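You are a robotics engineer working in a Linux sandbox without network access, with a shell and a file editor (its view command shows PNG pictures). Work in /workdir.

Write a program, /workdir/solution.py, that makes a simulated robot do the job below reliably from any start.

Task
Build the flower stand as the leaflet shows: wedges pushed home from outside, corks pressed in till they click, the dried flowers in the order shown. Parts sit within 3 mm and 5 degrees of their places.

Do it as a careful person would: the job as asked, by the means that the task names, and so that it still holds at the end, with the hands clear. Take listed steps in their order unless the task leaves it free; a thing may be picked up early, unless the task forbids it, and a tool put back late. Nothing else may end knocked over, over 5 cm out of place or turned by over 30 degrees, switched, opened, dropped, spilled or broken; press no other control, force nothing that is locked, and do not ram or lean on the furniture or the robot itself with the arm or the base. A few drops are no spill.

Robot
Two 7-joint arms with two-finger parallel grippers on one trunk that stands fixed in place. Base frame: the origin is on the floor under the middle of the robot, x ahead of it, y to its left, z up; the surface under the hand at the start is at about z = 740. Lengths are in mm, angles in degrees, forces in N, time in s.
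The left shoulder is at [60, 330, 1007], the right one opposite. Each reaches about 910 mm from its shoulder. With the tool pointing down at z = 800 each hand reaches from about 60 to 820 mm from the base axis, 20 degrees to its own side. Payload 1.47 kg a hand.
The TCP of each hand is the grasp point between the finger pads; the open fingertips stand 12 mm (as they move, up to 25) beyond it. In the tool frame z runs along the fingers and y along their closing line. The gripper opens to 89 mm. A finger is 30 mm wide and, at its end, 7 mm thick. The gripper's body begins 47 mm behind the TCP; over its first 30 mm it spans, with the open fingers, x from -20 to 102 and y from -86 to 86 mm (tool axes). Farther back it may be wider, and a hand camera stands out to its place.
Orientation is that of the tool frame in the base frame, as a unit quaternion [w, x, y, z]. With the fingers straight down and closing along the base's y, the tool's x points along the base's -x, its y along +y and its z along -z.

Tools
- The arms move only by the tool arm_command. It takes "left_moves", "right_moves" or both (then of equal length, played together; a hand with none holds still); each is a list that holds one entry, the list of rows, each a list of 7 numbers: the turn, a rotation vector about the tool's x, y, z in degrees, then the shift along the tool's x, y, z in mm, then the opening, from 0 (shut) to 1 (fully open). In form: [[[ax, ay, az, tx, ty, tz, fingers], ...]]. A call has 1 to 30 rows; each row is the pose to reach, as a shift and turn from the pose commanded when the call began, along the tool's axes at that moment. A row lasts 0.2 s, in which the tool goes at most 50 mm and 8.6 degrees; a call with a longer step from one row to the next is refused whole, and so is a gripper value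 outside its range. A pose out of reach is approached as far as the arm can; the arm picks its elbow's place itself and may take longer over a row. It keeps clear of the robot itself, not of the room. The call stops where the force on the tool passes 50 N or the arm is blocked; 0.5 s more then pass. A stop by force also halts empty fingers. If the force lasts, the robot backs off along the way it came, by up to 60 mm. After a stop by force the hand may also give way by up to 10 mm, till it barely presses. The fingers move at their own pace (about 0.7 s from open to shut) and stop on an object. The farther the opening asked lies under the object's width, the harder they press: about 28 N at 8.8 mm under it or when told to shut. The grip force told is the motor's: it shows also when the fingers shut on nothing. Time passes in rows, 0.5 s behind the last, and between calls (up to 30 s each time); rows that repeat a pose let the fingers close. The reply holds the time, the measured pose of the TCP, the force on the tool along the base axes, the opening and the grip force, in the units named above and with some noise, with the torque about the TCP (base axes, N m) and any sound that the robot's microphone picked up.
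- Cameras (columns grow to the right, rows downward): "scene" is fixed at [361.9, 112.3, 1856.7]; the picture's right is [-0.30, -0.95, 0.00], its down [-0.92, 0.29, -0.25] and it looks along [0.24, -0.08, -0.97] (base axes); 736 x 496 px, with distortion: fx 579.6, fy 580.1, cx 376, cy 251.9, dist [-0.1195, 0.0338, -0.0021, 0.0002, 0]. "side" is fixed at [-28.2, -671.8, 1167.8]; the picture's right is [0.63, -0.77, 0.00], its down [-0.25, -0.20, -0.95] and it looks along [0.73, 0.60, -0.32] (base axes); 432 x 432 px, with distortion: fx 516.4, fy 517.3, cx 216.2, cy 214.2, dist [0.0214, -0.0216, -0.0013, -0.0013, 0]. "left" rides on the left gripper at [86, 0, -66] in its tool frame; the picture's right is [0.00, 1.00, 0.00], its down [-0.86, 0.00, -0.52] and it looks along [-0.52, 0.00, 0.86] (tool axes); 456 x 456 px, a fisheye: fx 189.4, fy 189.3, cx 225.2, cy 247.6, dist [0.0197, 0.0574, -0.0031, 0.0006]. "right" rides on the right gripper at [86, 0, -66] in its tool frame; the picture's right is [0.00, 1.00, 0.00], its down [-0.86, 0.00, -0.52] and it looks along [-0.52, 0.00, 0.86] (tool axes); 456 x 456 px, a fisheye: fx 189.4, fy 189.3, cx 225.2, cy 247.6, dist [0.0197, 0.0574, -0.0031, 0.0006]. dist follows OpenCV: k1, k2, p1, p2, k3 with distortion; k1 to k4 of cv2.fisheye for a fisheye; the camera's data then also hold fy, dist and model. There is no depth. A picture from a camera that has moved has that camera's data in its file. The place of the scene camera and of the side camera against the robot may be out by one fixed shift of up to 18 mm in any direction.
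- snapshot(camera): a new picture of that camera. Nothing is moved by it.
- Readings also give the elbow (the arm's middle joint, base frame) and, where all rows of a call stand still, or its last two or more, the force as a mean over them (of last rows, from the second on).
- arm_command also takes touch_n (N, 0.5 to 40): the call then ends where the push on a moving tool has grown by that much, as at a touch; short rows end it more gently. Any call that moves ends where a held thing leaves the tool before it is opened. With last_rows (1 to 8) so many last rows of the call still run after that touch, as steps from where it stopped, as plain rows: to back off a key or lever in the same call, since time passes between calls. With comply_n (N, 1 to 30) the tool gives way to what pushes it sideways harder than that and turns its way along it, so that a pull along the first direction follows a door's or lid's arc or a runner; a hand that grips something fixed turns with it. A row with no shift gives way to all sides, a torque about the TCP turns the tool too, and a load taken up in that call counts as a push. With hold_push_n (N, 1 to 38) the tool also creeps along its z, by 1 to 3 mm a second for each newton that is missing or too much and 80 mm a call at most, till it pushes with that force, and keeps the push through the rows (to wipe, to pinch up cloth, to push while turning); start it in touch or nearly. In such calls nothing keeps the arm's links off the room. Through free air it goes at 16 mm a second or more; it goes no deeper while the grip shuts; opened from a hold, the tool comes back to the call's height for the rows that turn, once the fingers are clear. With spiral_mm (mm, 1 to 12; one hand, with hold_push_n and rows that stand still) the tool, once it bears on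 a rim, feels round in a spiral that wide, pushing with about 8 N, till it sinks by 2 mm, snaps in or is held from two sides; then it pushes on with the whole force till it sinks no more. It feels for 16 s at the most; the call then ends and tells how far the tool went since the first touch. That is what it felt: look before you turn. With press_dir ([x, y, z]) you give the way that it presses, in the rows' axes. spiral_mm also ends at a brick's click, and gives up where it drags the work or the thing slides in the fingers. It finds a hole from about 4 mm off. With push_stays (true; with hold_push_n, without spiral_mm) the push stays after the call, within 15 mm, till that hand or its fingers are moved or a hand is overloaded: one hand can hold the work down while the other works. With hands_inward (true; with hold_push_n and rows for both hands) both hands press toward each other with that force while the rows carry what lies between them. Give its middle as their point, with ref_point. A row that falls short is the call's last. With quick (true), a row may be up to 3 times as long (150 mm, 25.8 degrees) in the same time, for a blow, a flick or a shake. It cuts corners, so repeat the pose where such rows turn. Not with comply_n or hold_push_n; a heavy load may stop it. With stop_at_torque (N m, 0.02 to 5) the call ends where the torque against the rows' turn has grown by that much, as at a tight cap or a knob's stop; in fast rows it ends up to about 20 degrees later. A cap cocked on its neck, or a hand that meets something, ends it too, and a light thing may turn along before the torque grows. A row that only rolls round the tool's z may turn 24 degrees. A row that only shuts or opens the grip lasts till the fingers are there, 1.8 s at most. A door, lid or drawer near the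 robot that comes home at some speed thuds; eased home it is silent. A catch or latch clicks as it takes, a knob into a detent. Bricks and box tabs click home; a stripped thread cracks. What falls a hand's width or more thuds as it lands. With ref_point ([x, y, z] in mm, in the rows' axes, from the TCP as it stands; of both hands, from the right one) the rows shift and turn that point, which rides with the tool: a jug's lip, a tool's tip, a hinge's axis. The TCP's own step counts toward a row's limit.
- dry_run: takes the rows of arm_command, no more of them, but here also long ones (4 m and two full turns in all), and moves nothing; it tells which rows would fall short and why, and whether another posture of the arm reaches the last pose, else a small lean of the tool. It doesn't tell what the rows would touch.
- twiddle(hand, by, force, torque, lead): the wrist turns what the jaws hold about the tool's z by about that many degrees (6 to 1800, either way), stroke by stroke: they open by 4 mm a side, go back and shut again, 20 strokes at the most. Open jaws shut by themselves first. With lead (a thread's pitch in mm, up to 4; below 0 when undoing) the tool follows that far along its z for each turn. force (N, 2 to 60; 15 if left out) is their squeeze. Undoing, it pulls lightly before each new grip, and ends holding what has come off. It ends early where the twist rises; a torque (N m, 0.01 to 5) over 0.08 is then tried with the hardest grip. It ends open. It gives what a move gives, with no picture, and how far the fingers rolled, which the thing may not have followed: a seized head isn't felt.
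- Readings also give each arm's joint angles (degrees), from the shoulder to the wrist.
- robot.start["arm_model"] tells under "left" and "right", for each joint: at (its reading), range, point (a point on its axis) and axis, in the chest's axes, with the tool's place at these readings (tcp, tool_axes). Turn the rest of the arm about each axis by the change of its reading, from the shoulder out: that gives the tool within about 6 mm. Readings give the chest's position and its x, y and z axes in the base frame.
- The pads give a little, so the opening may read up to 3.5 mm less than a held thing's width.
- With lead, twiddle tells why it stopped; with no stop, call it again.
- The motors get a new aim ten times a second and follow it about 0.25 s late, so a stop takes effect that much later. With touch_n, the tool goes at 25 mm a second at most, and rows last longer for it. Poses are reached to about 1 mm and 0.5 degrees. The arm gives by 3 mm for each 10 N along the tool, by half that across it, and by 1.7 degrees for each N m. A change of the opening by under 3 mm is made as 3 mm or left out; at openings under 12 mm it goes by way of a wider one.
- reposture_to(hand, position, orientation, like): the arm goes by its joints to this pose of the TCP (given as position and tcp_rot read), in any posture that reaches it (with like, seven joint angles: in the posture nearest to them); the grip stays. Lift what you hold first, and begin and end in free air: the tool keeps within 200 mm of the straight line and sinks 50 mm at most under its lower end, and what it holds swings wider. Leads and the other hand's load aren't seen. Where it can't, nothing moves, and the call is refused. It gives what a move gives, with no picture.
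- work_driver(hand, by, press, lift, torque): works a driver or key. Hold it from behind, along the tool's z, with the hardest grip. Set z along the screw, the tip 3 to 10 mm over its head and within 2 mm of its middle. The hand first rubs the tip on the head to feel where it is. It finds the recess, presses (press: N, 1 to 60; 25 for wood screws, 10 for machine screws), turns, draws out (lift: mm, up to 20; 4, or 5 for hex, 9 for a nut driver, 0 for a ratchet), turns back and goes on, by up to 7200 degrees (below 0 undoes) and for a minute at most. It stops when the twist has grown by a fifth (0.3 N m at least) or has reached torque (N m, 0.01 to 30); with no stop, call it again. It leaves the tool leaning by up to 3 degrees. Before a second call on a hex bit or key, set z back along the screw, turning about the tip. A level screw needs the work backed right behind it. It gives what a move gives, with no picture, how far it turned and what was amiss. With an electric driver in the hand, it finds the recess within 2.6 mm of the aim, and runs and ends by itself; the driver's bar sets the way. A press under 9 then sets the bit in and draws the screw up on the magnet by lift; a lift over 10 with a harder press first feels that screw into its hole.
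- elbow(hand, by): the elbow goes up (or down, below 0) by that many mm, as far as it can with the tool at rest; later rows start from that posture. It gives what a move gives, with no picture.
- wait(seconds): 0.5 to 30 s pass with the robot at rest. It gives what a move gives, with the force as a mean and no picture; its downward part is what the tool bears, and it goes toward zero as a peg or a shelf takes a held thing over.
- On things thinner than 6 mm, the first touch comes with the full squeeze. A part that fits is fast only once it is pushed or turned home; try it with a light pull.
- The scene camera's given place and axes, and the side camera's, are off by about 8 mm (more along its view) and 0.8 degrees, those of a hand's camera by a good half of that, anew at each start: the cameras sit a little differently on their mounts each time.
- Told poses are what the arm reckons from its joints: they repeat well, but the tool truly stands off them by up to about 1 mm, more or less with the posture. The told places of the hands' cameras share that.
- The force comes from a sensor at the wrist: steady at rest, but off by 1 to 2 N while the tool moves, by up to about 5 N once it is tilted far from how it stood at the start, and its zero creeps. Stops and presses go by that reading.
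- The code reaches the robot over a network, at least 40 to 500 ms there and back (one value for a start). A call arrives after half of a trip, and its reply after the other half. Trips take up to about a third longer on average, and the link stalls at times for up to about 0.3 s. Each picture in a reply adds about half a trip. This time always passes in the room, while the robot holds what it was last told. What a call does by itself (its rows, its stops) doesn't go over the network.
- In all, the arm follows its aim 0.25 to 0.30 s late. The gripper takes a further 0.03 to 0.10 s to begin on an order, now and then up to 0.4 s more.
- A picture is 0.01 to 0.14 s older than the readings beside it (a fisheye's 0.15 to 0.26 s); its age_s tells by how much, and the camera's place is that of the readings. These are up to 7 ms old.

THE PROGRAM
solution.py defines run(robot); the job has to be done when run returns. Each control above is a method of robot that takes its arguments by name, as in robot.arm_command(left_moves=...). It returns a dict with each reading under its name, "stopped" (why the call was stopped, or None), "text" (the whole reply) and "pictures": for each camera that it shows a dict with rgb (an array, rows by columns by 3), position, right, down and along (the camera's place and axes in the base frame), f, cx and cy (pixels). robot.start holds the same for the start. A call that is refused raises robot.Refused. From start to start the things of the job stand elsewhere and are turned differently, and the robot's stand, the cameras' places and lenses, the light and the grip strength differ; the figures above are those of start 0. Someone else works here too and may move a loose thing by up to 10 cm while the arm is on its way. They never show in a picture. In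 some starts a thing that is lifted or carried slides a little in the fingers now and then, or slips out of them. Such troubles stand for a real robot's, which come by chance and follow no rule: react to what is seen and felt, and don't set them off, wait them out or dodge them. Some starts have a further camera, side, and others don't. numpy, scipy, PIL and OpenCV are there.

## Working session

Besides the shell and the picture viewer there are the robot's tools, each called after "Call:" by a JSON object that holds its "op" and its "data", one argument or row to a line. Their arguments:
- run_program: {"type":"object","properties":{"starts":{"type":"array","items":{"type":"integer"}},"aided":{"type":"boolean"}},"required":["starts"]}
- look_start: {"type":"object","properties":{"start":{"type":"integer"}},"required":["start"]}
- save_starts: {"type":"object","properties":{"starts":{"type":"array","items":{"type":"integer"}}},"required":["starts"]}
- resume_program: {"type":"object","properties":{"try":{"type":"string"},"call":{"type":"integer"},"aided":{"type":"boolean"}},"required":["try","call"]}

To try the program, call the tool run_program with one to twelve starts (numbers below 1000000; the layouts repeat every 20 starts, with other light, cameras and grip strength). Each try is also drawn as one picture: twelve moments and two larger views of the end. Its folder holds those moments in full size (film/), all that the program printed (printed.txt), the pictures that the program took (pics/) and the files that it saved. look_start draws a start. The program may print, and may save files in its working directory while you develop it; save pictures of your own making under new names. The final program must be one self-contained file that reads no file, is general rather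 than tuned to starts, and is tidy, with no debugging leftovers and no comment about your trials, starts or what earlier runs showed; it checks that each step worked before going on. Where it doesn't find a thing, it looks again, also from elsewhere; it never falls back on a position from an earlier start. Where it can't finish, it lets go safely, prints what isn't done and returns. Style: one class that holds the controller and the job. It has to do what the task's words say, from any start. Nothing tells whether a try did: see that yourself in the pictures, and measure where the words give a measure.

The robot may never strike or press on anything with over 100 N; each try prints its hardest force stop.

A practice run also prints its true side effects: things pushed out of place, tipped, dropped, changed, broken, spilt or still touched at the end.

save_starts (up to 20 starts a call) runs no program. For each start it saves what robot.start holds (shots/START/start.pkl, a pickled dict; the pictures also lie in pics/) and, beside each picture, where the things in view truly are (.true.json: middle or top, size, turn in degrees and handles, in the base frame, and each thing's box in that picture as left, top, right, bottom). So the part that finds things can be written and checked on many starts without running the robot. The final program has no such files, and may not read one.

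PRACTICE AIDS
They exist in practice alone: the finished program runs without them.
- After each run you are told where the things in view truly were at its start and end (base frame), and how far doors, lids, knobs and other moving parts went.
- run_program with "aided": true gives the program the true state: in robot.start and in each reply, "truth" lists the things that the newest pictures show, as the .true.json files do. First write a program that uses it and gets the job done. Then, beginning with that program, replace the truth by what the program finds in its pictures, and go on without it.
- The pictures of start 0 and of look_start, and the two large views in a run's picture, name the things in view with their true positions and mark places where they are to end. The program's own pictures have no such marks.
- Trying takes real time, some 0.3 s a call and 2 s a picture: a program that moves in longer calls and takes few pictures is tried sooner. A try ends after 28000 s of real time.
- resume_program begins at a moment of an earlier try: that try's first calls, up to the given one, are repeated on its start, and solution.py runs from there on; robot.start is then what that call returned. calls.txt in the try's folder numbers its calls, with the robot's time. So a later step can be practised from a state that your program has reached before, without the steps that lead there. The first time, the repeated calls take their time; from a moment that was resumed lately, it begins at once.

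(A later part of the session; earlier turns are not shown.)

```bash
cd /workdir && f(){ grep -v "keep\|look \|search\|laid" tmp/mock$1/log.txt | awk -v a=$2 -v b=$3 '$1>=a && $1<=b' | sed 's/J \[[^]]*\] F \[[^]]*\]//' | cut -c1-200; }; f 10 108 128; echo; f 12 190 245; echo; f 16 770 795; echo; f 0 365 391
```

```text
 111.5    #42 l rows12 [635.4 279.1 912.1] lean 15  w 30.0  
 111.5 confirm post edges 0.73 fill 0.98 moved 0.4
 111.5   confirm post (614.5 272.9 802.0) y108 t0L ERR[0.5 -0.1 0.0 y1 t0]
 115.5    #44 l rows13 touch_n=3 [620.7 274.9 854.2] lean 15  w 30.0  
 116.6    #45 l rows1 [620.8 275.  853.9] lean 15  w 16.0  
 118.5    #46 l rows5 [620.4 274.8 899. ] lean 15  w 16.0  
 121.2    #47 l rows9 [500.5 158.8 878.2] lean 15  w 16.0  
 121.2 sight 0.66 0.79 fine moved 0.2 plin 0.84 post 0.65 post 0.65
 121.2   sight plinth (538.1 58.9 750.9) y-56 t0L ERR[0.1 -0.1 -0.1 y-0 t0] | post (495.2 155.1 826.4) y124 t0L ERR[0.5 0.2 0.1 y-0 t0]
 124.0    #49 l rows7 touch_n=5 [500.2 158.9 852.1] lean 15  w 16.0 force changed: seat 
 124.0 lowered post left 3.4
 124.0 MOCK HIT load/plinth [500. 159. 852.]
 126.3    #50 l rows7 [513.4 167.7 910.3] lean 15  w 30.0  
 126.3 sight 0.62 0.64 fine moved 0.1 plin 0.85 post 0.69 post 0.08
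 126.3   sight plinth (538.2 58.8 750.9) y-56 t0L ERR[0.1 -0.2 -0.1 y-0 t0] | post (494.9 154.8 800.0) y-56 t0L ERR[7.7 -50.7 6.0 y-0 t0]
 126.3 check post 0.08/0.75
 126.3 PLAN dark rail left seat 0 cost 1.5 grasp 4  [622. 444. 761.] 

 190.2    #76 r repost [ 260. -480. 1080.] lean 0  w 32.0  
 194.5    #77 l rows17 [ 576.6  183.5 1035.8] lean 24  w 30.0  
 198.8    #78 l rows17 [528.  -74.3 823.2] lean 30  w 30.0  
 198.8 confirm post edges 0.67 fill 0.97 moved 0.4
 198.8   confirm post (526.6 -0.1 748.0) y95 t90L ERR[0.1 -0.4 -0.0 y0 t-0]
 202.8    #80 l rows13 touch_n=3 [527.5 -44.9 771.2] lean 30  w 30.0  
 203.9    #81 l rows1 [527.4 -44.7 771.2] lean 30  w 20.0  
 205.8    #82 l rows5 [527.3 -45.  816.2] lean 30  w 20.0  
 207.4    #83 l rows3 [527.1 -45.1 866.2] lean 30  w 20.0  
 210.7    #84 l repost [ 637.6 -139.8  945.6] lean 60  w 20.0  
 212.6    #85 l rows5 [ 637.6 -139.8  870.7] lean 60  w 20.0  
 212.6 sight 0.60 0.59 WIDE moved 0.7 plin 0.64 post 0.00 post 0.51
 212.6   sight plinth (621.8 -57.8 751.0) y-92 t0L ERR[-0.0 0.7 0.0 y0 t-0] | post (637.0 -162.0 825.8) y88 t1L ERR[0.1 1.0 0.1 y0 t1]
 214.8    #87 l rows7 touch_n=5 [ 637.7 -139.   860.3] lean 61  w 20.0 force changed: load/plinth 
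 215.9    #88 l rows4 touch_n=7 [ 637.7 -139.   860.3] lean 61  w 20.0 force changed: load/plinth 
 215.9 lowered post left 18.9
 217.0    #89 l rows1 [ 637.7 -139.1  870.2] lean 61  w 20.0  
 217.0 sight 0.58 0.55 WIDE moved 1.3 plin 0.62 post 0.00 post 0.49
 217.0   sight plinth (620.5 -57.9 751.0) y-91 t0L ERR[-1.4 0.5 0.0 y1 t-0] | post (637.2 -161.5 825.9) y88 t1L ERR[0.1 1.8 0.1 y0 t-0]
 219.1    #91 l rows7 touch_n=5 [ 637.2 -139.4  860.1] lean 62  w 20.0 force changed: load/plinth 
 220.2    #92 l rows4 touch_n=7 [ 637.2 -139.4  860.1] lean 62  w 20.0 force changed: load/plinth 
 220.2 MOCK spiral post
 230.6    #93 l rows4 hold_push_n=7 spiral_mm=3 [ 636.7 -136.9  844. ] lean 62  w 20.0  
 230.6 MOCK HIT load/plinth [ 637. -137.  848.]
 231.7    #94 l rows1 [ 636.8 -137.   847.6] lean 62  w 20.0  
 231.7 lowered post left 6.6
 231.7 MOCK HIT load/plinth [ 637. -137.  847.]
 231.7 MOCK dropped post 9
 234.0    #95 l rows7 [637.7 -83.8 875.4] lean 62  w 30.0  
 234.0 sight 0.15 0.27 0.28 fine moved 2.1 plin 0.70 post 0.00 post 0.10
 234.0   sight plinth (622.4 -58.8 751.1) y-91 t0L ERR[0.6 -0.3 0.1 y0 t0] | post (638.4 -163.2 800.0) y-92 t1L ERR[-6.8 46.9 6.0 y-1 t1]
 234.0 check post 0.10/0.67
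 234.0 drag right [622. -59.] -91 [548. -87.] -69
 236.0    #97 l rows1 [637.5 -83.8 900.4] lean 62  w 30.0  
 239.9    #98 l repost [ 260.  480. 1080.] lean 0  w 30.0  
 245.0    #99 r rows21 [ 637.9 -163.   911. ] lean 0  w 28.0  
 245.0 sight 0.58 0.60 fine moved 0.5 plin 0.86 post 0.52 post 0.16
 245.0   sight plinth (621.9 -58.7 751.1) y-92 t0L ERR[0.1 -0.2 0.1 y0 t0] | post (637.1 -163.7 799.9) y-92 t1L ERR[-8.1 46.5 5.9 y-1 t1]

 770.3    #309 r rows4 [ 632.  -268.5  870.9] lean 74  w 16.0  
 770.3 confirm lavender edges 0.62 fill 0.93 moved 0.3
 770.3   confirm lavender (702.2 -297.6 830.0) y158 t2 ERR[-1.5 -1.1 -59.8 y0 t0]
 774.5    #311 r rows14 touch_n=3 [ 685.6 -290.3  854.5] lean 73  w 16.0  
 775.6    #312 r rows1 [ 685.8 -290.5  854.5] lean 73  w 2.8  
 777.5    #313 r rows5 [ 685.9 -290.6  899.7] lean 73  w 2.8  
 783.1    #314 r rows23 [504.4  94.5 983.3] lean 75  w 2.8  
 783.1 sight 0.61 0.58 WIDE moved 0.3 plin 0.81 pale 0.68 dark 0.33 post 0.00 post 0.43 tube 0.00 tube 0.26 tube 0.16 tube 0.00 cork 0.46 cork 0.00 cork 0.00 cork 0.45 wedg 0.23 wedg 0.00 lave 0.60
 783.1   sight plinth (517.4 13.0 751.0) y-75 t0L ERR[0.1 -0.0 -0.0 y-0 t-0] | lavender (513.7 85.2 960.8) y135 t3 ERR[-3.3 3.4 -58.3 y0 t3]
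 785.1    #316 r rows1 [507.5  91.5 980.7] lean 78  w 2.8  
 785.1 sight 0.61 0.63 fine moved 0.2 plin 0.81 pale 0.66 dark 0.31 post 0.00 post 0.44 tube 0.00 tube 0.26 tube 0.19 tube 0.00 cork 0.45 cork 0.00 cork 0.00 cork 0.46 wedg 0.26 wedg 0.00 lave 0.60
 785.1   sight plinth (517.5 13.0 751.0) y-75 t0L ERR[0.3 -0.0 -0.0 y-0 t0] | lavender (517.6 81.3 959.0) y135 t0 ERR[-1.0 0.8 -58.5 y0 t-4]
 787.5    #318 r rows20 touch_n=3 [507.8  91.6 969.8] lean 78  w 2.8 force changed: load/cork 
 787.5 lowered lavender left 83.3
 788.6    #319 r rows1 [508.   91.5 983.3] lean 78  w 2.8  
 788.6 sight 0.60 0.62 fine moved 0.1 plin 0.79 pale 0.66 dark 0.31 post 0.00 post 0.42 tube 0.00 tube 0.25 tube 0.11 tube 0.00 cork 0.47 cork 0.00 cork 0.00 cork 0.43 wedg 0.24 wedg 0.00 lave 0.60
 788.6   sight plinth (517.4 12.9 751.0) y-75 t0L ERR[0.2 -0.1 -0.0 y-0 t-0] | lavender (518.1 81.3 961.6) y135 t0 ERR[-1.0 0.8 -58.4 y0 t-4]
 790.5    #321 r rows1 [507.7  91.6 980.5] lean 78  w 2.8  
 790.5 sight 0.61 0.62 fine moved 0.1 plin 0.81 pale 0.67 dark 0.29 post 0.00 post 0.41 tube 0.00 tube 0.22 tube 0.14 tube 0.00 cork 0.45 cork 0.00 cork 0.00 cork 0.45 wedg 0.26 wedg 0.00 lave 0.60
 790.5   sight plinth (517.4 13.0 751.0) y-75 t0L ERR[0.2 -0.0 -0.0 y-0 t0] | lavender (517.8 81.4 958.8) y135 t0 ERR[-1.0 0.8 -58.5 y0 t-4]
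 793.0    #323 r rows20 touch_n=3 [507.7  91.7 970. ] lean 78  w 2.8 force changed: load/cork 
 793.0 lowered lavender left 83.5
 794.1    #324 r rows1 [507.7  91.7 983.5] lean 78  w 2.8  
 794.1 sight 0.61 0.63 fine moved 0.2 plin 0.79 pale 0.66 dark 0.32 post 0.00 post 0.42 tube 0.00 tube 0.24 tube 0.19 tube 0.00 cork 0.47 cork 0.00 cork 0.00 cork 0.44 wedg 0.25 wedg 0.00 lave 0.61
 794.1   sight plinth (517.6 13.1 751.0) y-75 t0L ERR[0.3 0.0 -0.0 y-0 t0] | lavender (517.8 81.4 961.8) y135 t0 ERR[-1.0 0.8 -58.5 y0 t-4]

 369.6    #150 r rows16 [ 536.7 -315.3  905.1] lean 15  w 35.0  
 369.6 confirm tube edges 0.36 fill 0.96 moved 0.5
 369.6   confirm tube (529.8 -335.6 794.0) y71 t0L ERR[0.6 0.7 0.0 y0 t-0]
 373.4    #152 r rows12 touch_n=3 [ 532.1 -329.7  847. ] lean 15  w 35.0  
 374.5    #153 r rows1 [ 531.8 -329.8  847. ] lean 15  w 25.0  
 376.4    #154 r rows5 [ 532.  -329.9  892.1] lean 15  w 25.0  
 381.4    #155 r rows20 [548.9  16.6 939. ] lean 15  w 25.0  
 381.4 sight 0.70 0.69 WIDE moved 0.2 plin 0.87 pale 0.61 dark 0.00 post 0.00 post 0.20 tube 0.54 wedg 0.59 wedg 0.00 tube 0.67
 381.4   sight plinth (524.8 24.0 751.0) y-68 t0L ERR[-0.0 -0.1 -0.0 y-0 t0] | tube (549.6 11.9 882.4) y97 t1L ERR[-0.2 2.2 -3.7 y0 t1]
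 383.1    #157 r rows1 [549.5  13.7 942.8] lean 14  w 25.0  
 383.1 sight 0.71 0.73 fine moved 0.2 plin 0.86 pale 0.62 dark 0.00 post 0.00 post 0.24 tube 0.49 wedg 0.61 wedg 0.00 tube 0.67
 383.1   sight plinth (524.9 23.9 751.0) y-68 t0L ERR[0.0 -0.2 0.0 y-0 t0] | tube (550.1 10.4 886.0) y97 t0L ERR[-0.1 2.2 -3.7 y0 t-1]
 388.2    #159 r rows18 touch_n=5 [549.3  13.5 861.9] lean 14  w 25.0  
 388.2 lowered tube left 0.1
 388.2 MOCK HIT load/pale rail [549.  13. 862.]
 388.2 MOCK dropped tube 23
 390.5    #160 r rows7 [547.6  27.6 920.5] lean 14  w 35.0  
 390.5 sight 0.69 0.71 fine moved 0.1 plin 0.87 pale 0.71 dark 0.00 post 0.56 post 0.18 tube 0.60 tube 0.00 wedg 0.66 wedg 0.43
 390.5   sight plinth (524.8 23.9 751.1) y-68 t0L ERR[-0.1 -0.2 0.1 y0 t0] | wedge (501.7 130.0 840.4) y112 t0L ERR[-0.1 -0.1 0.1 y-0 t0]
 390.5 check tube 0.00/-0.91
 390.5 SETBACK the tube is not in its seat
```

```bash
cd /workdir; ls; wc -l src/*; cat src/00_head.py src/10_build.py src/12_kit.py
```

```text
build.py
cam.py
dev.py
exp_kin.py
exp_phys.py
exp_survey.py
explore1.py
m2.sh
mkphys.py
mock.py
mont.py
pics
run2.sh
runs
shots
solution.py
src
src_bak1
start0
tmp
truth.py
   107 src/00_head.py
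   130 src/10_build.py
    83 src/12_kit.py
    33 src/14_tint.py
    53 src/15_free.py
    86 src/17_grasp.py
    15 src/25_init.py
    71 src/30_arm.py
   164 src/32_move.py
   203 src/40_see.py
   176 src/45_find.py
    72 src/50_world.py
   173 src/52_track.py
   235 src/55_plan.py
   286 src/60_job.py
    63 src/80_dbg.py
     4 src/90_run.py
    21 src/91_dbgrun.py
  1975 total
"""Builds the flower stand of the leaflet with a two-armed robot.

Lengths are in mm, angles in degrees and forces in N. A pose is a 4x4 matrix in the base frame.
"""
from functools import lru_cache
from types import SimpleNamespace as Record

import cv2
import numpy as np
from numpy.linalg import inv as inverse
from scipy.spatial import cKDTree
from scipy.spatial.transform import Rotation

HANDS = ('left', 'right')
X, Y, Z = np.eye(3)


# ---------------------------------------------------------------- geometry

def pose(position=(0, 0, 0), axes=np.eye(3)):
    result = np.eye(4)
    result[:3, :3], result[:3, 3] = axes, position
    return result


def shift(x=0.0, y=0.0, z=0.0):
    return pose((x, y, z))


def turn(axis, degrees):
    return pose(axes=cv2.Rodrigues(np.radians(degrees) * np.asarray(axis, float))[0])


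def carry(a, points):
    return np.asarray(points) @ a[:3, :3].T + a[:3, 3]


def carry_all(poses, points):
    return points @ poses[:, :3, :3].transpose(0, 2, 1) + poses[:, None, :3, 3]


def motions(shifts, turns):
    """A stack of poses from rows of shifts and of rotation vectors."""
    result = np.tile(np.eye(4), (len(shifts), 1, 1))
    result[:, :3, :3], result[:, :3, 3] = Rotation.from_rotvec(turns, degrees=True).as_matrix(), shifts
    return result


def about(point, motion):
    return pose(point) @ motion @ pose(-np.asarray(point))


def moved(a, by):
    return pose(a[:3, 3] + by, a[:3, :3])


def dot(a, b):
    return np.einsum('...i,...i->...', a, b)


def norm(v):
    return np.sqrt(dot(v, v))


def unit(v):
    return v / (norm(v)[..., None] + 1e-12)


def apart(a, b):
    return norm(a[:3, 3] - b[:3, 3])


def turn_between(a, b):
    """The rotation vector, in a's axes, that turns pose a into pose b."""
    return Rotation.from_matrix(a[:3, :3].T @ b[:3, :3]).as_rotvec(degrees=True)


def blend(a, b, share):
    return moved(a @ turn(turn_between(a, b), share), share * (b - a)[:3, 3])


def tip_onto(a, b):
    """The shortest turn that takes direction a to direction b."""
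    axis = np.cross(a, b)
    return turn(unit(axis), np.degrees(np.arctan2(norm(axis), a @ b)))


def heading(v):
    return np.degrees(np.arctan2(v[1], v[0]))


def tool_pose(position, yaw, lean=0.0):
    """Fingers down, the camera looking toward yaw; a lean swings the fingers that way."""
    return moved(turn(Z, yaw) @ turn(Y, 180 - lean), position)


def thin_out(poses):
    """As few of the poses after the first as leave each within one row's step of the one before."""
    kept = [poses[0]]
    for place, after in zip(poses[1:], poses[2:]):
        if apart(kept[-1], after) > 43 or norm(turn_between(kept[-1], after)) > 7.7:
            kept.append(place)
    return [*kept[1:], *poses[1:][-1:]]


def other_hand(hand):
    return HANDS[hand == 'left']


# ---------------------------------------------------------------- shapes

def oblong(size_x, size_y, z, x=0.0, y=0.0):
    return np.array([[x + i * size_x / 2, y + j * size_y / 2, z]
                     for i, j in ((-1, -1), (1, -1), (1, 1), (-1, 1))])


def circle(width, z, x=0.0, y=0.0):
    angles = np.linspace(0, 2 * np.pi, 24, endpoint=False)
    return np.c_[x + width / 2 * np.cos(angles), y + width / 2 * np.sin(angles), np.full(24, z)]


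def scaled(ring, factor):
    return ring.mean(0) + factor * (ring - ring.mean(0))


def skin(rings):
    """The surface through the rings: its facets, and its outer edges.

    An edge holds its start, its end, and the normals and middles of the two facets that meet there.
    """
    a = np.array(rings, float)
    b = np.roll(a, -1, 1)
    normals = unit(np.cross(b[1:] - a[:-1], a[1:] - b[:-1]))
    facets = np.stack([a[:-1], b[:-1], b[1:], a[1:]], 2)
    middles = facets.mean(2)
    around = np.stack([a[1:-1], b[1:-1], normals[:-1], normals[1:], middles[:-1], middles[1:]], 2)
    along = np.stack([a[:-1], a[1:], np.roll(normals, 1, 1), normals, np.roll(middles, 1, 1), middles], 2)
    edges = np.concatenate([around.reshape(-1, 6, 3), along.reshape(-1, 6, 3)])
    return Record(facets=facets.reshape(-1, 4, 3), edges=edges[dot(edges[:, 5] - edges[:, 4], edges[:, 2]) < -1e-3])


def body(*rings):
    return skin([scaled(rings[0], 0.01), *rings, scaled(rings[-1], 0.01)])


def turned(*profile):
    """A round body from pairs of width and height."""
    return body(*[circle(width, z) for width, z in profile])


def hole(ring, inward=-Z):
    rim = skin([scaled(ring, 1.8), ring, ring + 10 * inward]).edges
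    return Record(facets=np.zeros((0, 4, 3)), edges=rim[np.abs(rim[:, 2] @ inward) > 0.9])


def block(size_x, size_y, bottom, top, x=0.0, y=0.0, round_off=False):
    """A box or an upright cylinder: its middle, its half sizes, and whether it is round."""
    return [x, y, (bottom + top) / 2, size_x / 2, size_y / 2, (top - bottom) / 2, round_off]


def rod(width, bottom, top):
    return block(width, width, bottom, top, round_off=True)


def block_body(solid):
    x, y, z, half_x, half_y, half_z, _ = solid
    return body(*[oblong(2 * half_x, 2 * half_y, z + side * half_z, x, y) for side in (-1, 1)])


def surface(solids, spacing):
    """Points all over the faces of the blocks."""
    clouds = []
    for solid in np.array(solids, float):
        half = solid[3:6]
        ticks = [np.linspace(-1, 1, int(np.ceil(2 * size / spacing)) + 1) for size in half]
        for k in range(3):
            face = np.stack(np.meshgrid(*ticks[:k], [-1, 1], *ticks[k + 1:]), -1).reshape(-1, 3)
            if solid[6]:
                face[:, :2] /= np.maximum(1, norm(face[:, :2]))[:, None]
            clouds.append(solid[:3] + face * half)
    return np.unique(np.concatenate(clouds), axis=0)


def edge_samples(edges, spacing):
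    counts = np.maximum(1, np.round(norm(edges[:, 1] - edges[:, 0]) / spacing)).astype(int)
    shares = np.concatenate([(np.arange(count) + 0.5) / count for count in counts])[:, None]
    edges = np.repeat(edges, counts, 0)
    tangents = unit(edges[:, 1] - edges[:, 0])
    return Record(points=edges[:, 0] + shares * (edges[:, 1] - edges[:, 0]), tangents=tangents, normals=edges[:, 2:4],
                  widths=2 * norm(np.cross(edges[:, 4:] - edges[:, :1], tangents[:, None])),
                  smooth=dot(edges[:, 2], edges[:, 3]) > 0.85)


def face_samples(facets, count=240):
    """Points spread evenly over the facets, with normals as long as the area that each stands for."""
    normals = np.cross(facets[:, 2] - facets[:, 0], facets[:, 3] - facets[:, 1]) / 2
    areas, steps = np.cumsum(norm(normals)), np.arange(count) + 0.5
    chosen = np.searchsorted(areas, steps / count * areas[-1])
    u, v = (steps * 0.7549 % 1)[:, None], (steps * 0.5698 % 1)[:, None]
    a, b, c, d = facets[chosen].transpose(1, 0, 2)
    return Record(points=(a + u * (b - a)) * (1 - v) + (d + u * (c - d)) * v,
                  normals=unit(normals[chosen]) * areas[-1] / count)


def shape(colour, solids, bodies=None, holes=(), spacing=2.0, rests=(), order=1, levels=(0, 8)):
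    """A thing's model: its edges and faces to see it by, and blocks for what it hides and touches.

    The rests are the ways in which it can lie other than upright, the levels the heights over the table at which it
    may do so; order counts the turns about z after which it looks the same.
    """
    skins = [*(bodies or map(block_body, solids)), *holes]
    facets = np.concatenate([each.facets for each in skins])
    corners = np.unique(facets.reshape(-1, 3).round(2), axis=0)
    middle = (corners.min(0) + corners.max(0)) / 2
    span = norm(corners - middle).max()
    return Record(colour=colour, solids=np.array(solids, float), cloud=surface(solids, 2.0), corners=corners,
                  edges=edge_samples(np.concatenate([each.edges for each in skins]), spacing),
                  faces=face_samples(facets), middle=middle, span=span, radius=span,
                  rests=np.array([pose(), *rests]), levels=np.array(levels),
                  symmetries=np.array([turn(Z, 360 * k / order) for k in range(order)]))


def first_hit(solids, origin, rays, margin):
    """How far each ray goes before it meets one of the blocks, grown by margin."""
    result = np.full(len(rays), np.inf)
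    steps = 1 / np.where(np.abs(rays.T) < 1e-6, 1e-6, rays.T)
    for solid in solids:
        start, half = origin - solid[:3], np.maximum(solid[3:6] + margin, 0.1)
        middle, span = -start[:, None] * steps, half[:, None] * np.abs(steps)
        enter, leave = (middle - span).max(0), (middle + span).min(0)
        if solid[6]:
            flat = rays[:, 0] ** 2 + rays[:, 1] ** 2 + 1e-12
            nearest = -rays[:, :2] @ start[:2] / flat
            chord = np.sqrt(np.maximum(nearest ** 2 + (half[0] ** 2 - start[:2] @ start[:2]) / flat, 0))
            enter, leave = np.maximum(enter, nearest - chord), np.minimum(leave, nearest + chord)
        result = np.where((0 < enter) & (enter < leave) & (enter < result), enter, result)
    return result


# ---------------------------------------------------------------- the kit

TABLE, TABLE_EDGE, LEAFLET = 740.0, 410.0, 850.0
POST_X, ROW_Y, TUBE_X = 104.0, 18.0, (-66.0, -22.0, 22.0, 66.0)
TRAY_Y = (-84.0, -28.0, 28.0, 84.0)
ON_FACE = [turn(X, 90), turn(X, -90)]


def rail_shape(colour, slot_width):
    holes = [hole(oblong(16.8, slot_width, 10, x)) for x in (-POST_X, POST_X)]
    holes += [hole(circle(25.4, 10, x)) for x in TUBE_X]
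    return shape(colour, [block(244, 48, 0, 10)], holes=holes, spacing=4, order=2, levels=(0, 16))


def post_shape():
    profile = [(27, 0), (30, 1.5), (30, 16), (42, 16), (42, 36), (30, 36), (30, 71.5), (25, 74), (20, 74),
               (20, 105), (14, 108)]
    slot = np.array([[8, -3.4, 84], [8, 3.4, 84], [8, 3.4, 94.7], [8, -3.4, 94.7]])
    solids = [block(16, 30, 0, 72), block(16, 42, 16, 36), block(16, 20, 72, 106), block(16, 14, 106, 108)]
    return shape('oak', solids, [body(*[oblong(16, *ring) for ring in profile])],
                 [hole(slot, -X), hole(carry(turn(Z, 180), slot), X)], 2.5, [turn(Y, 90), turn(X, 90)], 2)


def wedge_shape():
    rings = [oblong(top, 6, x, -top / 2) for top, x in ((7, -24), (10, 0), (20, 0), (20, 14))]
    solids = [block(14, 6, 0, 20, x=7), block(24, 6, 0, 7, x=-12), block(12, 6, 7, 8.5, x=-6)]
    return shape('walnut', solids, [body(*[carry(turn(Y, 90), ring) for ring in rings])], spacing=1.5,
                 rests=[*ON_FACE, turn(Y, 18), turn(Y, -18), turn(X, 180) @ turn(Y, -28)],
                 levels=(0, 8, 90))


def stem_shape(colour, length, width, head):
    """A dried flower of that length, with a head of that width and height."""
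    angles = np.radians(np.linspace(-80, 80, 9))
    bloom = turned(*zip(width * np.cos(angles), length - head / 2 + head / 2 * np.sin(angles)))
    stalk = turned((3, 0), (3, length - head))
    stalk.facets = stalk.facets[:0]
    solids = [rod(3, 0, length - head), rod(0.55 * width, length - head + 1, length - 1),
              rod(0.9 * width, length - 0.7 * head, length - 0.3 * head)]
    model = shape(colour, solids, [bloom, stalk], spacing=4, rests=[turn(Y, 85)], order=24)
    model.corners = np.r_[model.corners, circle(3, 0)]
    model.neck, model.radius = length - head, length
    return model


SHAPES = {
    'rail tray': shape('slate', [block(260, 240, 0, 8), *[block(45, 31.5, 8, 24.8, x, -80) for x in (-65, 65)],
                                 *[block(8, 140, 8, 16, x, 42.5) for x in (-44, 44)]], spacing=6, levels=[0]),
    'parts tray': shape('slate', [block(260, 240, 0, 8), block(35, 202, 8, 20, -35), block(41, 208, 8, 39, 35),
                                  block(19, 188, 8, 47, 100), block(20, 71, 8, 13.5, -100),
                                  *[block(20, 52, 8, 13.5, -100, y) for y in (-82, 82)]], spacing=6, levels=[0],
                        holes=[hole(circle(width, z, x, y))
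                               for width, z, x in ((19.5, 20, -35), (25.8, 39, 35)) for y in TRAY_Y]),
    'plinth': shape('oak', [block(244, 100, 0, 22)], spacing=4, levels=[0],
                    holes=[*[hole(oblong(16.3, 30.3, 22, x, ROW_Y)) for x in (-POST_X, POST_X)],
                           hole(oblong(57.6, 5, 22, 0, -38))]),
    'dark rail': rail_shape('walnut', 30.6),
    'pale rail': rail_shape('oak', 20.4),
    'post': post_shape(),
    'wedge': wedge_shape(),
    'tube': shape('glass', [rod(25, 7, 92), rod(18, 1, 7)], spacing=3, rests=[turn(Y, 90), turn(Y, 72)], order=24,
                  bodies=[turned((9, 0), (15.5, 1.2), (20.5, 3.8), (23.8, 7.3), (25, 11.5), (25, 92))]),
    'cork': shape('oak', [rod(28, 0, 11), rod(19, -10, 0)], [turned((17, -10), (21, -6), (21, 0), (28, 0), (28, 11))],
                  [hole(circle(12.3, 11))], 3, [turn(Y, 62), turn(Y, 180)], 24, (0, 8, 10)),
    'lavender': stem_shape('purple', 164, 14.5, 44),
    'billy button': stem_shape('yellow', 143, 23.5, 24),
    'globe amaranth': stem_shape('crimson', 144, 20.5, 25),
    'bunny tail': stem_shape('cream', 156, 19.5, 36),
    'sign': shape('slate', [block(56, 4, 0, 30)], rests=ON_FACE),
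}
FLAT_THINGS = ('rail tray', 'parts tray', 'plinth')
LARGE_THINGS = ('plinth', 'pale rail', 'dark rail', 'rail tray', 'parts tray')
FLOWERS = ('lavender', 'billy button', 'globe amaranth', 'bunny tail')
KIT = (*LARGE_THINGS, 'post', 'post', *FLOWERS, *['tube'] * 4, *['cork'] * 4, 'wedge', 'wedge', 'sign')

# Poses that are easily taken for each other, and where things lie against others in the kit as it is laid out.
LOOK_ALIKES = {'plinth': [turn(Z, 180)], 'rail': [shift(-44), shift(44)], 'tray': [turn(Z, 90 * k) for k in (1, 2, 3)]}
LAID_OUT = {'dark rail': ('pale rail', [turn(Z, angle) @ shift(0, 85) for angle in (0, 180)]),
            'rail tray': ('dark rail', [turn(Z, angle) @ shift(0, -85, -16) for angle in (0, 180)]),
            'sign': ('parts tray', [shift(-100, 0, 8) @ turn(Z, -90)]),
            **{flower: ('parts tray', [shift(100, y, 8) for y in TRAY_Y]) for flower in FLOWERS}}
```

```bash
cd /workdir; cat src/14_tint.py src/15_free.py src/17_grasp.py src/25_init.py src/30_arm.py
```

```text
# ---------------------------------------------------------------- colours

SHADES = np.array([[0.33, 0.34, 0.33], [1, -1, 0], [-0.5, -0.5, 1]], np.float32)
TINTS = np.array([[1, 0, -1], [-0.5, 1, -0.5], [0, 1, 0]], np.float32)


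def above(limit, softness, warm=0.0, green=0.0, light=0.0):
    """A soft bound on a pixel's tints, which are logarithms measured against the table's colour."""
    return np.array([warm, green, light, -limit], np.float32) / softness


def below(limit, softness, **tints):
    return -above(limit, softness, **tints)


COLOURS = {
    'oak': [above(0.17, 0.07, warm=1), above(-0.025, 0.015, green=1, warm=-0.06), below(0.2, 0.04, green=1)],
    'walnut': [above(0.09, 0.05, warm=1), below(-0.017, 0.012, green=1, warm=-0.04), above(-0.18, 0.04, green=1),
               below(-0.1, 0.2, light=1)],
    'glass': [above(0.028, 0.015, green=1), above(0.035, 0.015, green=1, warm=-0.2), below(0.2, 0.04, green=1)],
    'slate': [below(-0.075, 0.04, warm=1, light=0.03), below(0.035, 0.015, green=1), above(-0.06, 0.02, green=1)],
    'purple': [below(-0.13, 0.05, green=1), below(0.1, 0.1, warm=1)],
    'yellow': [above(0.22, 0.06, green=1), above(0.5, 0.1, warm=1)],
    'crimson': [below(-0.2, 0.06, green=1), above(0.25, 0.1, warm=1)],
    'cream': [above(0.018, 0.01, green=1), above(0.01, 0.04, warm=1), below(0.3, 0.05, warm=1)],
}

# The stages of a fit: how many pixels far it looks for an edge, and whether by colour or else by shade.
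FINE_STAGES = [(4, False), (3, False), (2, False), (1.5, False)]
STAGES = [(5, True), (3, True), (3, False), (2, False), (1.5, False)]
WIDE_STAGES = [(14, True), (12, True), (10, True), (7, True), *STAGES]


def freedom(members, frame, shifts, turns):
    """A way for things or views to move together in a fit, with the spread to expect along the frame's axes."""
    return Record(members=members, frame=frame, motion=pose(), spread=np.r_[shifts * np.ones(3), turns * np.ones(3)])


def among(thing, things):
    return any(thing is other for other in things)


# ---------------------------------------------------------------- the arms

JOINT_LIMITS = np.array([[-170, -110, -170, 24, -170, -85, -169], [170, 110, 170, 168, 170, 170, 169]])
EASY_JOINTS = np.array([[-120, -60, -70, 42, -95, 10, -150], [120, 75, 70, 150, 95, 130, 150]])
JOINT_WEIGHTS = np.array([0, 0, 1.2, 0, 0.5, 0, 0.02]) * 1e-4
WIDEST, STAND_OFF, ARMS_APART = 89.0, 60.0, 190.0
AT_EASE = {'left': tool_pose((260, 480, 1080), 215), 'right': tool_pose((260, -480, 1080), 145)}
SURVEYED = {'left': np.array([600.0, 280, 1030]), 'right': np.array([600.0, -280, 1030])}
SURVEY_ROUND = np.array([(-130, -220, 0), (80, -190, 0), (120, 0, 0), (70, 200, 0), (-130, 220, 0)])
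CAMERA_AND_WRIST = [block(34, 34, -80, -44, x=94), block(40, 30, -80, -60, x=58), block(30, 44, -128, -82, x=-47),
                    rod(100, -270, -150)]
ARM_GIRTH = np.array([(0, 0, -55), (45, 0, -35), (-45, 0, -35), (0, 45, -35), (0, -45, -35)])
MAP_CORNER, MAP_SIZE = np.array([100, -800]), np.array([900, 1600])


def fingertip(opening):
    """How far the fingertips stand beyond the TCP at this opening."""
    return np.sqrt(55 ** 2 - (opening / 2 - 9) ** 2) - 30


@lru_cache(maxsize=None)
def gripper_shape(opening):
    """Blocks for the finger plates and their ribs, then for the links and the body."""
    tip, half = fingertip(opening), opening / 2
    fingers = [(31, 7, tip - 42, tip, 3.5), (16, 7, tip - 42, tip - 6, 10.5), (32, 22, tip - 54, tip - 36, 12),
               (32, 38, -50, tip - 52, 19)]
    solids = [block(*sizes, y=side * (half + out)) for *sizes, out in fingers for side in (-1, 1)]
    return Record(solids=np.array([*solids, block(64, 106, -150, -47, x=7)]), middle=-50 * Z, radius=125.0)


@lru_cache(maxsize=None)
def gripper_cloud(opening, shut_to, coming=0.0):
    """Points on all that the gripper sweeps as it comes so far along its axis and shuts to that width."""
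    solids = np.r_[gripper_shape(opening).solids, CAMERA_AND_WRIST] + [0, 0, -coming / 2, 0, 0, coming / 2, 0]
    fingers = np.r_[solids[:4], gripper_shape(shut_to).solids[:2]]
    return np.r_[surface(fingers, 5.5), surface(solids[4:] + np.array([0, 0, 0, 3, 3, 3, 0]), 13)].astype(np.float32)


def cells(points):
    """Where the points fall in a flattened height map of square millimetres."""
    row, column = (np.clip(points[..., k] - MAP_CORNER[k], 0, MAP_SIZE[k] - 1).astype(np.int32) for k in (0, 1))
    return row * MAP_SIZE[1] + column


# ---------------------------------------------------------------- grasps and seats

def grasps(width, rows, frame=pose(), cost=0.0, plays=(10, 6)):
    """Ways to hold a thing, with the fingers closing along the frame's y and the camera on either side.

    A row holds the tool's tilt toward the frame's x, the x and z of a point on the fingertips' edge, how far the
    edge's middle lies from that point, and how far short of its seat the thing is let go; None where it can't be
    seated in this grasp. A play is how much wider than the thing the fingers open.
    """
    return [Record(pose=frame @ shift(x, 0, z) @ turn(Y, 180 + tilt) @ shift(aside) @ turn(Z, side)
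                   @ shift(z=-fingertip(width)), width=width, least=max(width - 2.5, width / 2),
                   opening=width + play, short=short, cost=cost + 1.5 * (play < plays[0]))
            for tilt, x, z, aside, short in rows for side in (0, 180) for play in plays]


def stem_grasps(neck):
    """By the stalk, just under the head; the fingers stop above the cork, and the flower slides the rest."""
    rows = [(90, -10, neck - 2.5, -16, 136.5 - neck), (75, -9, neck - 5, -16, 138 - neck)]
    return grasps(3, rows, plays=[13]) + grasps(3, [(90, -3.5, neck - 3, -16, 137 - neck)], cost=3, plays=[13])


ACROSS, BACK_ACROSS = turn(Z, -90), turn(Z, 90)
WEDGE_ENDS = [(90, -1.8, 1.5, 16, None), (90, -1.8, 0, 4, None), (90, -1.8, 12, -16, None)]
RAIL_GRASPS = (grasps(48, [(0, 0, -2, 0, 0), (15, 0, 0, 0, 0), (30, 0, 2, 0, 0)], plays=(12, 6))
               + grasps(48, [(0, 0, 1.5, 0, 0), (15, 0, 5.5, 0, 0)], cost=1, plays=(12, 6))
               + grasps(48, [(0, 26, -2, 0, 0), (0, 26, 1.5, 0, 0)], cost=1, plays=(12, 6)))
GRASPS = {
    'post': (grasps(16, [(0, 0, 80, 0, 0), (15, 0, 82, 0, 0), (30, 0, 84, 0, 0)], ACROSS, plays=(14, 6))
             + grasps(20, [(0, 0, 80, 0, 0), (15, 0, 82, 0, 0), (30, 0, 86, 0, 0)], cost=0.5, plays=(14, 6))
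             + grasps(20, [(30, -6.5, 88, -16, 0), (45, -6.5, 91, -16, 0), (60, -6.5, 100, -16, 0),
                           (90, -6.5, 108, -16, 0)], cost=1)
             + grasps(30, [(90, -6.5, 54, 0, None), (120, -6.5, 46, 16, None), (135, -6.5, 53, 16, None)], cost=1)
             + grasps(16, [(45, -8, 85, -16, 0), (90, -8, 55, 0, None)], ACROSS, cost=2, plays=[10])),
    'dark rail': RAIL_GRASPS,
    'pale rail': RAIL_GRASPS,
    'wedge': (grasps(6, [(0, -3, 7.5, -16, 7), (-15, 1.5, 4, -16, 7), (15, -3, 11, -16, 7)])
              + grasps(6, [(0, -3, 11, -16, 7), (-15, 1.5, 7, -16, 7), (-30, 6.5, 4, -16, 7), (-30, 6.5, 7, -16, 7),
                           (30, -3, 17.5, -16, 7)], cost=1.5, plays=[10])
              + grasps(6, [(0, 13, 7.5, 16, None), (-18, 0, 8, 0, None), (18, 0, 10, 0, None), (90, -4, 10, 0, None),
                           (150, 7, 13, 0, None)], cost=1, plays=[10])
              + [grasp for frame in (ACROSS, BACK_ACROSS) for grasp in
                 grasps(38, WEDGE_ENDS, shift(-5) @ frame, plays=(8, 5))
                 + grasps(20, [(90, -1.8, z, 0, None) for z in (0, -10, 10)], shift(7, 0, 10) @ frame @ turn(X, 90),
                          cost=1, plays=[8])]),
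    'tube': (grasps(25, [(0, 0, 72, 0, 0), (15, 0, 75, 0, 0), (30, 0, 76, 6, 0)])
             + grasps(25, [(30, -10.5, 81, -16, 5), (45, -10.5, 87, -16, 6), (60, -10.5, 92, -16, 6),
                           (90, -10.5, 99, -16, 3)], cost=1, plays=[7])
             + grasps(25, [(90, -8, 50, 0, None), (120, -10.5, 40, 16, None), (135, -10.5, 46, 16, None)], plays=[8])),
    'cork': (grasps(28, [(0, 0, 1.5, 0, 0), (15, 8, 1.5, 16, 0)])
             + grasps(28, [(0, 0, 4.5, 0, 0), (30, 4.5, 1.5, 16, 0), (30, 8.7, -2, 16, 0), (45, 5, -1.5, 16, 0), (60, -2, 0.5, 16, 0),
                           (180, 0, 9.5, 0, None), (135, 6, 9.5, -16, None), (90, -6, 5, 0, None)], cost=1, plays=[8])),
    **{flower: stem_grasps(SHAPES[flower].neck) for flower in FLOWERS},
    'sign': (grasps(56, [(20, 10, 12.5, 16, 0), (30, 4, 12.5, 16, 0), (45, 2, 12.5, 16, 0), (60, -3, 12.5, 16, 0)], ACROSS)
             + grasps(56, [(0, 0, 12.5, 0, None), (90, -1, 1.5, 16, None), (-90, 1, 1.5, -16, None)], ACROSS, plays=[8])),
}
PINCHES = grasps(30, [(tilt, 0, 14, 0, 0) for tilt in (0, -15, 15, -30, 30)], shift(-1) @ ACROSS, plays=[28])
PRESSES = grasps(0, [(0, 0, 11, 0, 0), (12, 8, 11, 16, 0), (25, 8, 11, 16, 0)], plays=[0])
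DRAGS = [grasp for frame, width in ((pose(), 20), (turn(Z, 180), 20), (ACROSS, 16), (BACK_ACROSS, 16))
         for grasp in grasps(width, [(0, 0, 80, 0, 0), (15, 0, 82, 0, 0)], frame, plays=[12])]


def fitting(seats, into, entry, slack, parked):
    """How a kind of part goes on the stand, and on the table.

    That is: its seats in the plinth's frame, the kind of part that takes it, from where it comes to its seat, the
    shifts and turns that it can make there, and the ways in which it may be put down for a new grasp.
    """
    return Record(seats=seats, into=into, entry=np.array(entry, float), slack=slack, parked=parked)


STEPS = {
    'post': fitting([shift(x, ROW_Y, 6) for x in (-POST_X, POST_X)], 'plinth', 26 * Z, (0.2, (0.5, 0.5, 0.7)),
                    [pose(), turn(Y, 90)]),
    'dark rail': fitting([shift(0, ROW_Y, 42)], 'plinth', 82 * Z, (0.4, 0.15), [pose()]),
    'pale rail': fitting([shift(0, ROW_Y, 80)], 'plinth', 44 * Z, (0.5, 0.15), [pose()]),
    'wedge': fitting([shift(0, ROW_Y, 90.3) @ turn(Z, angle) @ shift(POST_X + 8) for angle in (0, 180)], 'post',
                     (28, 0, 1.8), ((3, 0.3, 0.5), 1.5), [turn(X, 8), turn(X, -8), pose(), *ON_FACE]),
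    'tube': fitting([shift(x, ROW_Y, 22) for x in TUBE_X], 'pale rail', 78 * Z, (0.3, 0.3), [turn(Y, 90)]),
    'cork': fitting([shift(x, ROW_Y, 114) for x in TUBE_X], 'tube', 19 * Z, (0.6, 1.0), [pose(), turn(Y, 90)]),
    **{flower: fitting([shift(x, ROW_Y, 25)], 'cork', 112 * Z, ((1.5, 1.5, 1), (2.5, 2.5, 0.1)), [turn(Y, 85)])
       for flower, x in zip(FLOWERS, TUBE_X)},
    'sign': fitting([shift(0, -38, 12)], 'plinth', 19 * Z, (0.5, (2, 0.2, 0.5)), [pose(), *ON_FACE]),
}
DETOUR = 14.0


class StandBuilder:
    """The controller of both arms, and the job. A RuntimeError stands for a setback from which it goes on."""

    def __init__(self, robot):
        self.robot, self.state, self.random = robot, robot.start, np.random.default_rng(0)
        self.arms = {hand: self.read_arm(hand) for hand in HANDS}
        self.openings = dict.fromkeys(HANDS, WIDEST)
        self.mounts, self.rays, self.whites = {}, {}, {}
        self.things = [Record(kind=kind, shape=SHAPES[kind], pose=None, level=True, clear=False, last=None, seat=None,
                              home=False, misses=0) for kind in KIT]
        self.plinth, self.load, self.clicked = self.things[0], None, False
        self.sure, self.surveys, self.setbacks, self.giving_up = 0.4, 0, 0, False

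    # ------------------------------------------------------------ kinematics

    def read_arm(self, hand):
        start = self.robot.start
        model = start['arm_model'][hand]
        chest = pose(start['chest position'], np.array(start['chest axes']).T)
        axes = unit(np.array(model['axis']) @ chest[:3, :3].T)
        return Record(at=np.array(model['at']), range=np.array(model['range']), axes=axes,
                      skew=np.cross(np.eye(3), axes[:, None]), points=carry(chest, model['point']),
                      tool=self.tool(hand))

    def forward(self, hand, joints):
        """Tool axes, TCP, joint axes and joint points for each row of joint angles."""
        arm = self.arms[hand]
        change = np.radians(joints - arm.at)[..., None, None]
        turns = np.eye(3) + np.sin(change) * arm.skew + (1 - np.cos(change)) * (arm.skew @ arm.skew)
        frame, offset = np.tile(np.eye(3), (len(joints), 1, 1)), np.zeros((len(joints), 3))
        axes, points = [], []
        for k in range(7):
            axes.append(frame @ arm.axes[k])
            points.append(frame @ arm.points[k] + offset)
            frame = frame @ turns[:, k]
            offset = points[k] - frame @ arm.points[k]
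        return (frame @ arm.tool[:3, :3], frame @ arm.tool[:3, 3] + offset,
                np.stack(axes, 1), np.stack(points, 1))

    def tool_poses(self, hand, joints):
        poses = np.tile(pose(), (len(joints), 1, 1))
        poses[:, :3, :3], poses[:, :3, 3], _, _ = self.forward(hand, joints)
        return poses

    @staticmethod
    def strain(joints):
        """How awkward postures are, and the slope of that by joint."""
        beyond = joints - np.clip(joints, EASY_JOINTS[0], EASY_JOINTS[1])
        return ((joints ** 2) @ JOINT_WEIGHTS + (beyond ** 2).sum(-1) / 200,
                2 * joints * JOINT_WEIGHTS + beyond / 100)

    def upright_posture(self, hand, poses):
        """A first guess at the joints: elbow up, arm in one plane, the last joint turned to suit."""
        arm = self.arms[hand]
        wrist = poses[:, :3, 3] - 240 * poses[:, :3, 2] - arm.points[0]
        joints = np.tile([0.0, 20, 0, 95, 0, 70, 0], (len(poses), 1))
        joints[:, 0] = heading(wrist.T) * arm.axes[0, 2]
        frame, _, axes, _ = self.forward(hand, joints)
        rest = frame.transpose(0, 2, 1) @ poses[:, :3, :3]
        roll = np.degrees(np.arctan2(rest[:, 1, 0] - rest[:, 0, 1], rest[:, 0, 0] + rest[:, 1, 1]))
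        joints[:, 6] = roll * np.sum(axes[:, 6] * frame[:, :, 2], -1)
        return joints

    def postures(self, hand, poses, like=None):
        """Joint angles for each pose, and their strain: infinite where the pose is out of reach."""
        poses = np.asarray(poses)
        joints = self.upright_posture(hand, poses) if like is None else np.zeros((len(poses), 7)) + like
        for step in range(22):
            frame, tcp, axes, points = self.forward(hand, joints)
            twist = Rotation.from_matrix(poses[:, :3, :3] @ frame.transpose(0, 2, 1)).as_rotvec()
            error = np.concatenate([(poses[:, :3, 3] - tcp) / 300, twist], 1)
            columns = np.concatenate([np.cross(axes, tcp[:, None] - points) / 300, axes], 2)
            rows = columns.transpose(0, 2, 1)
            drift = np.zeros_like(joints)
            if like is None and step < 16:
                drift = np.clip(-self.strain(joints)[1], -0.25, 0.25)
            wanted = error[..., None] - rows @ drift[..., None]
            change = drift + (columns @ np.linalg.solve(rows @ columns + 4e-4 * np.eye(6), wanted))[..., 0]
            change /= np.maximum(1, np.abs(change).max(1, keepdims=True) / 0.45)
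            joints = np.clip(joints + np.degrees(change), JOINT_LIMITS[0], JOINT_LIMITS[1])
            if like is not None and norm(error).max() < 1e-3:
                break
        return joints, np.where(norm(error) < 4e-3, self.strain(joints)[0], np.inf)
```

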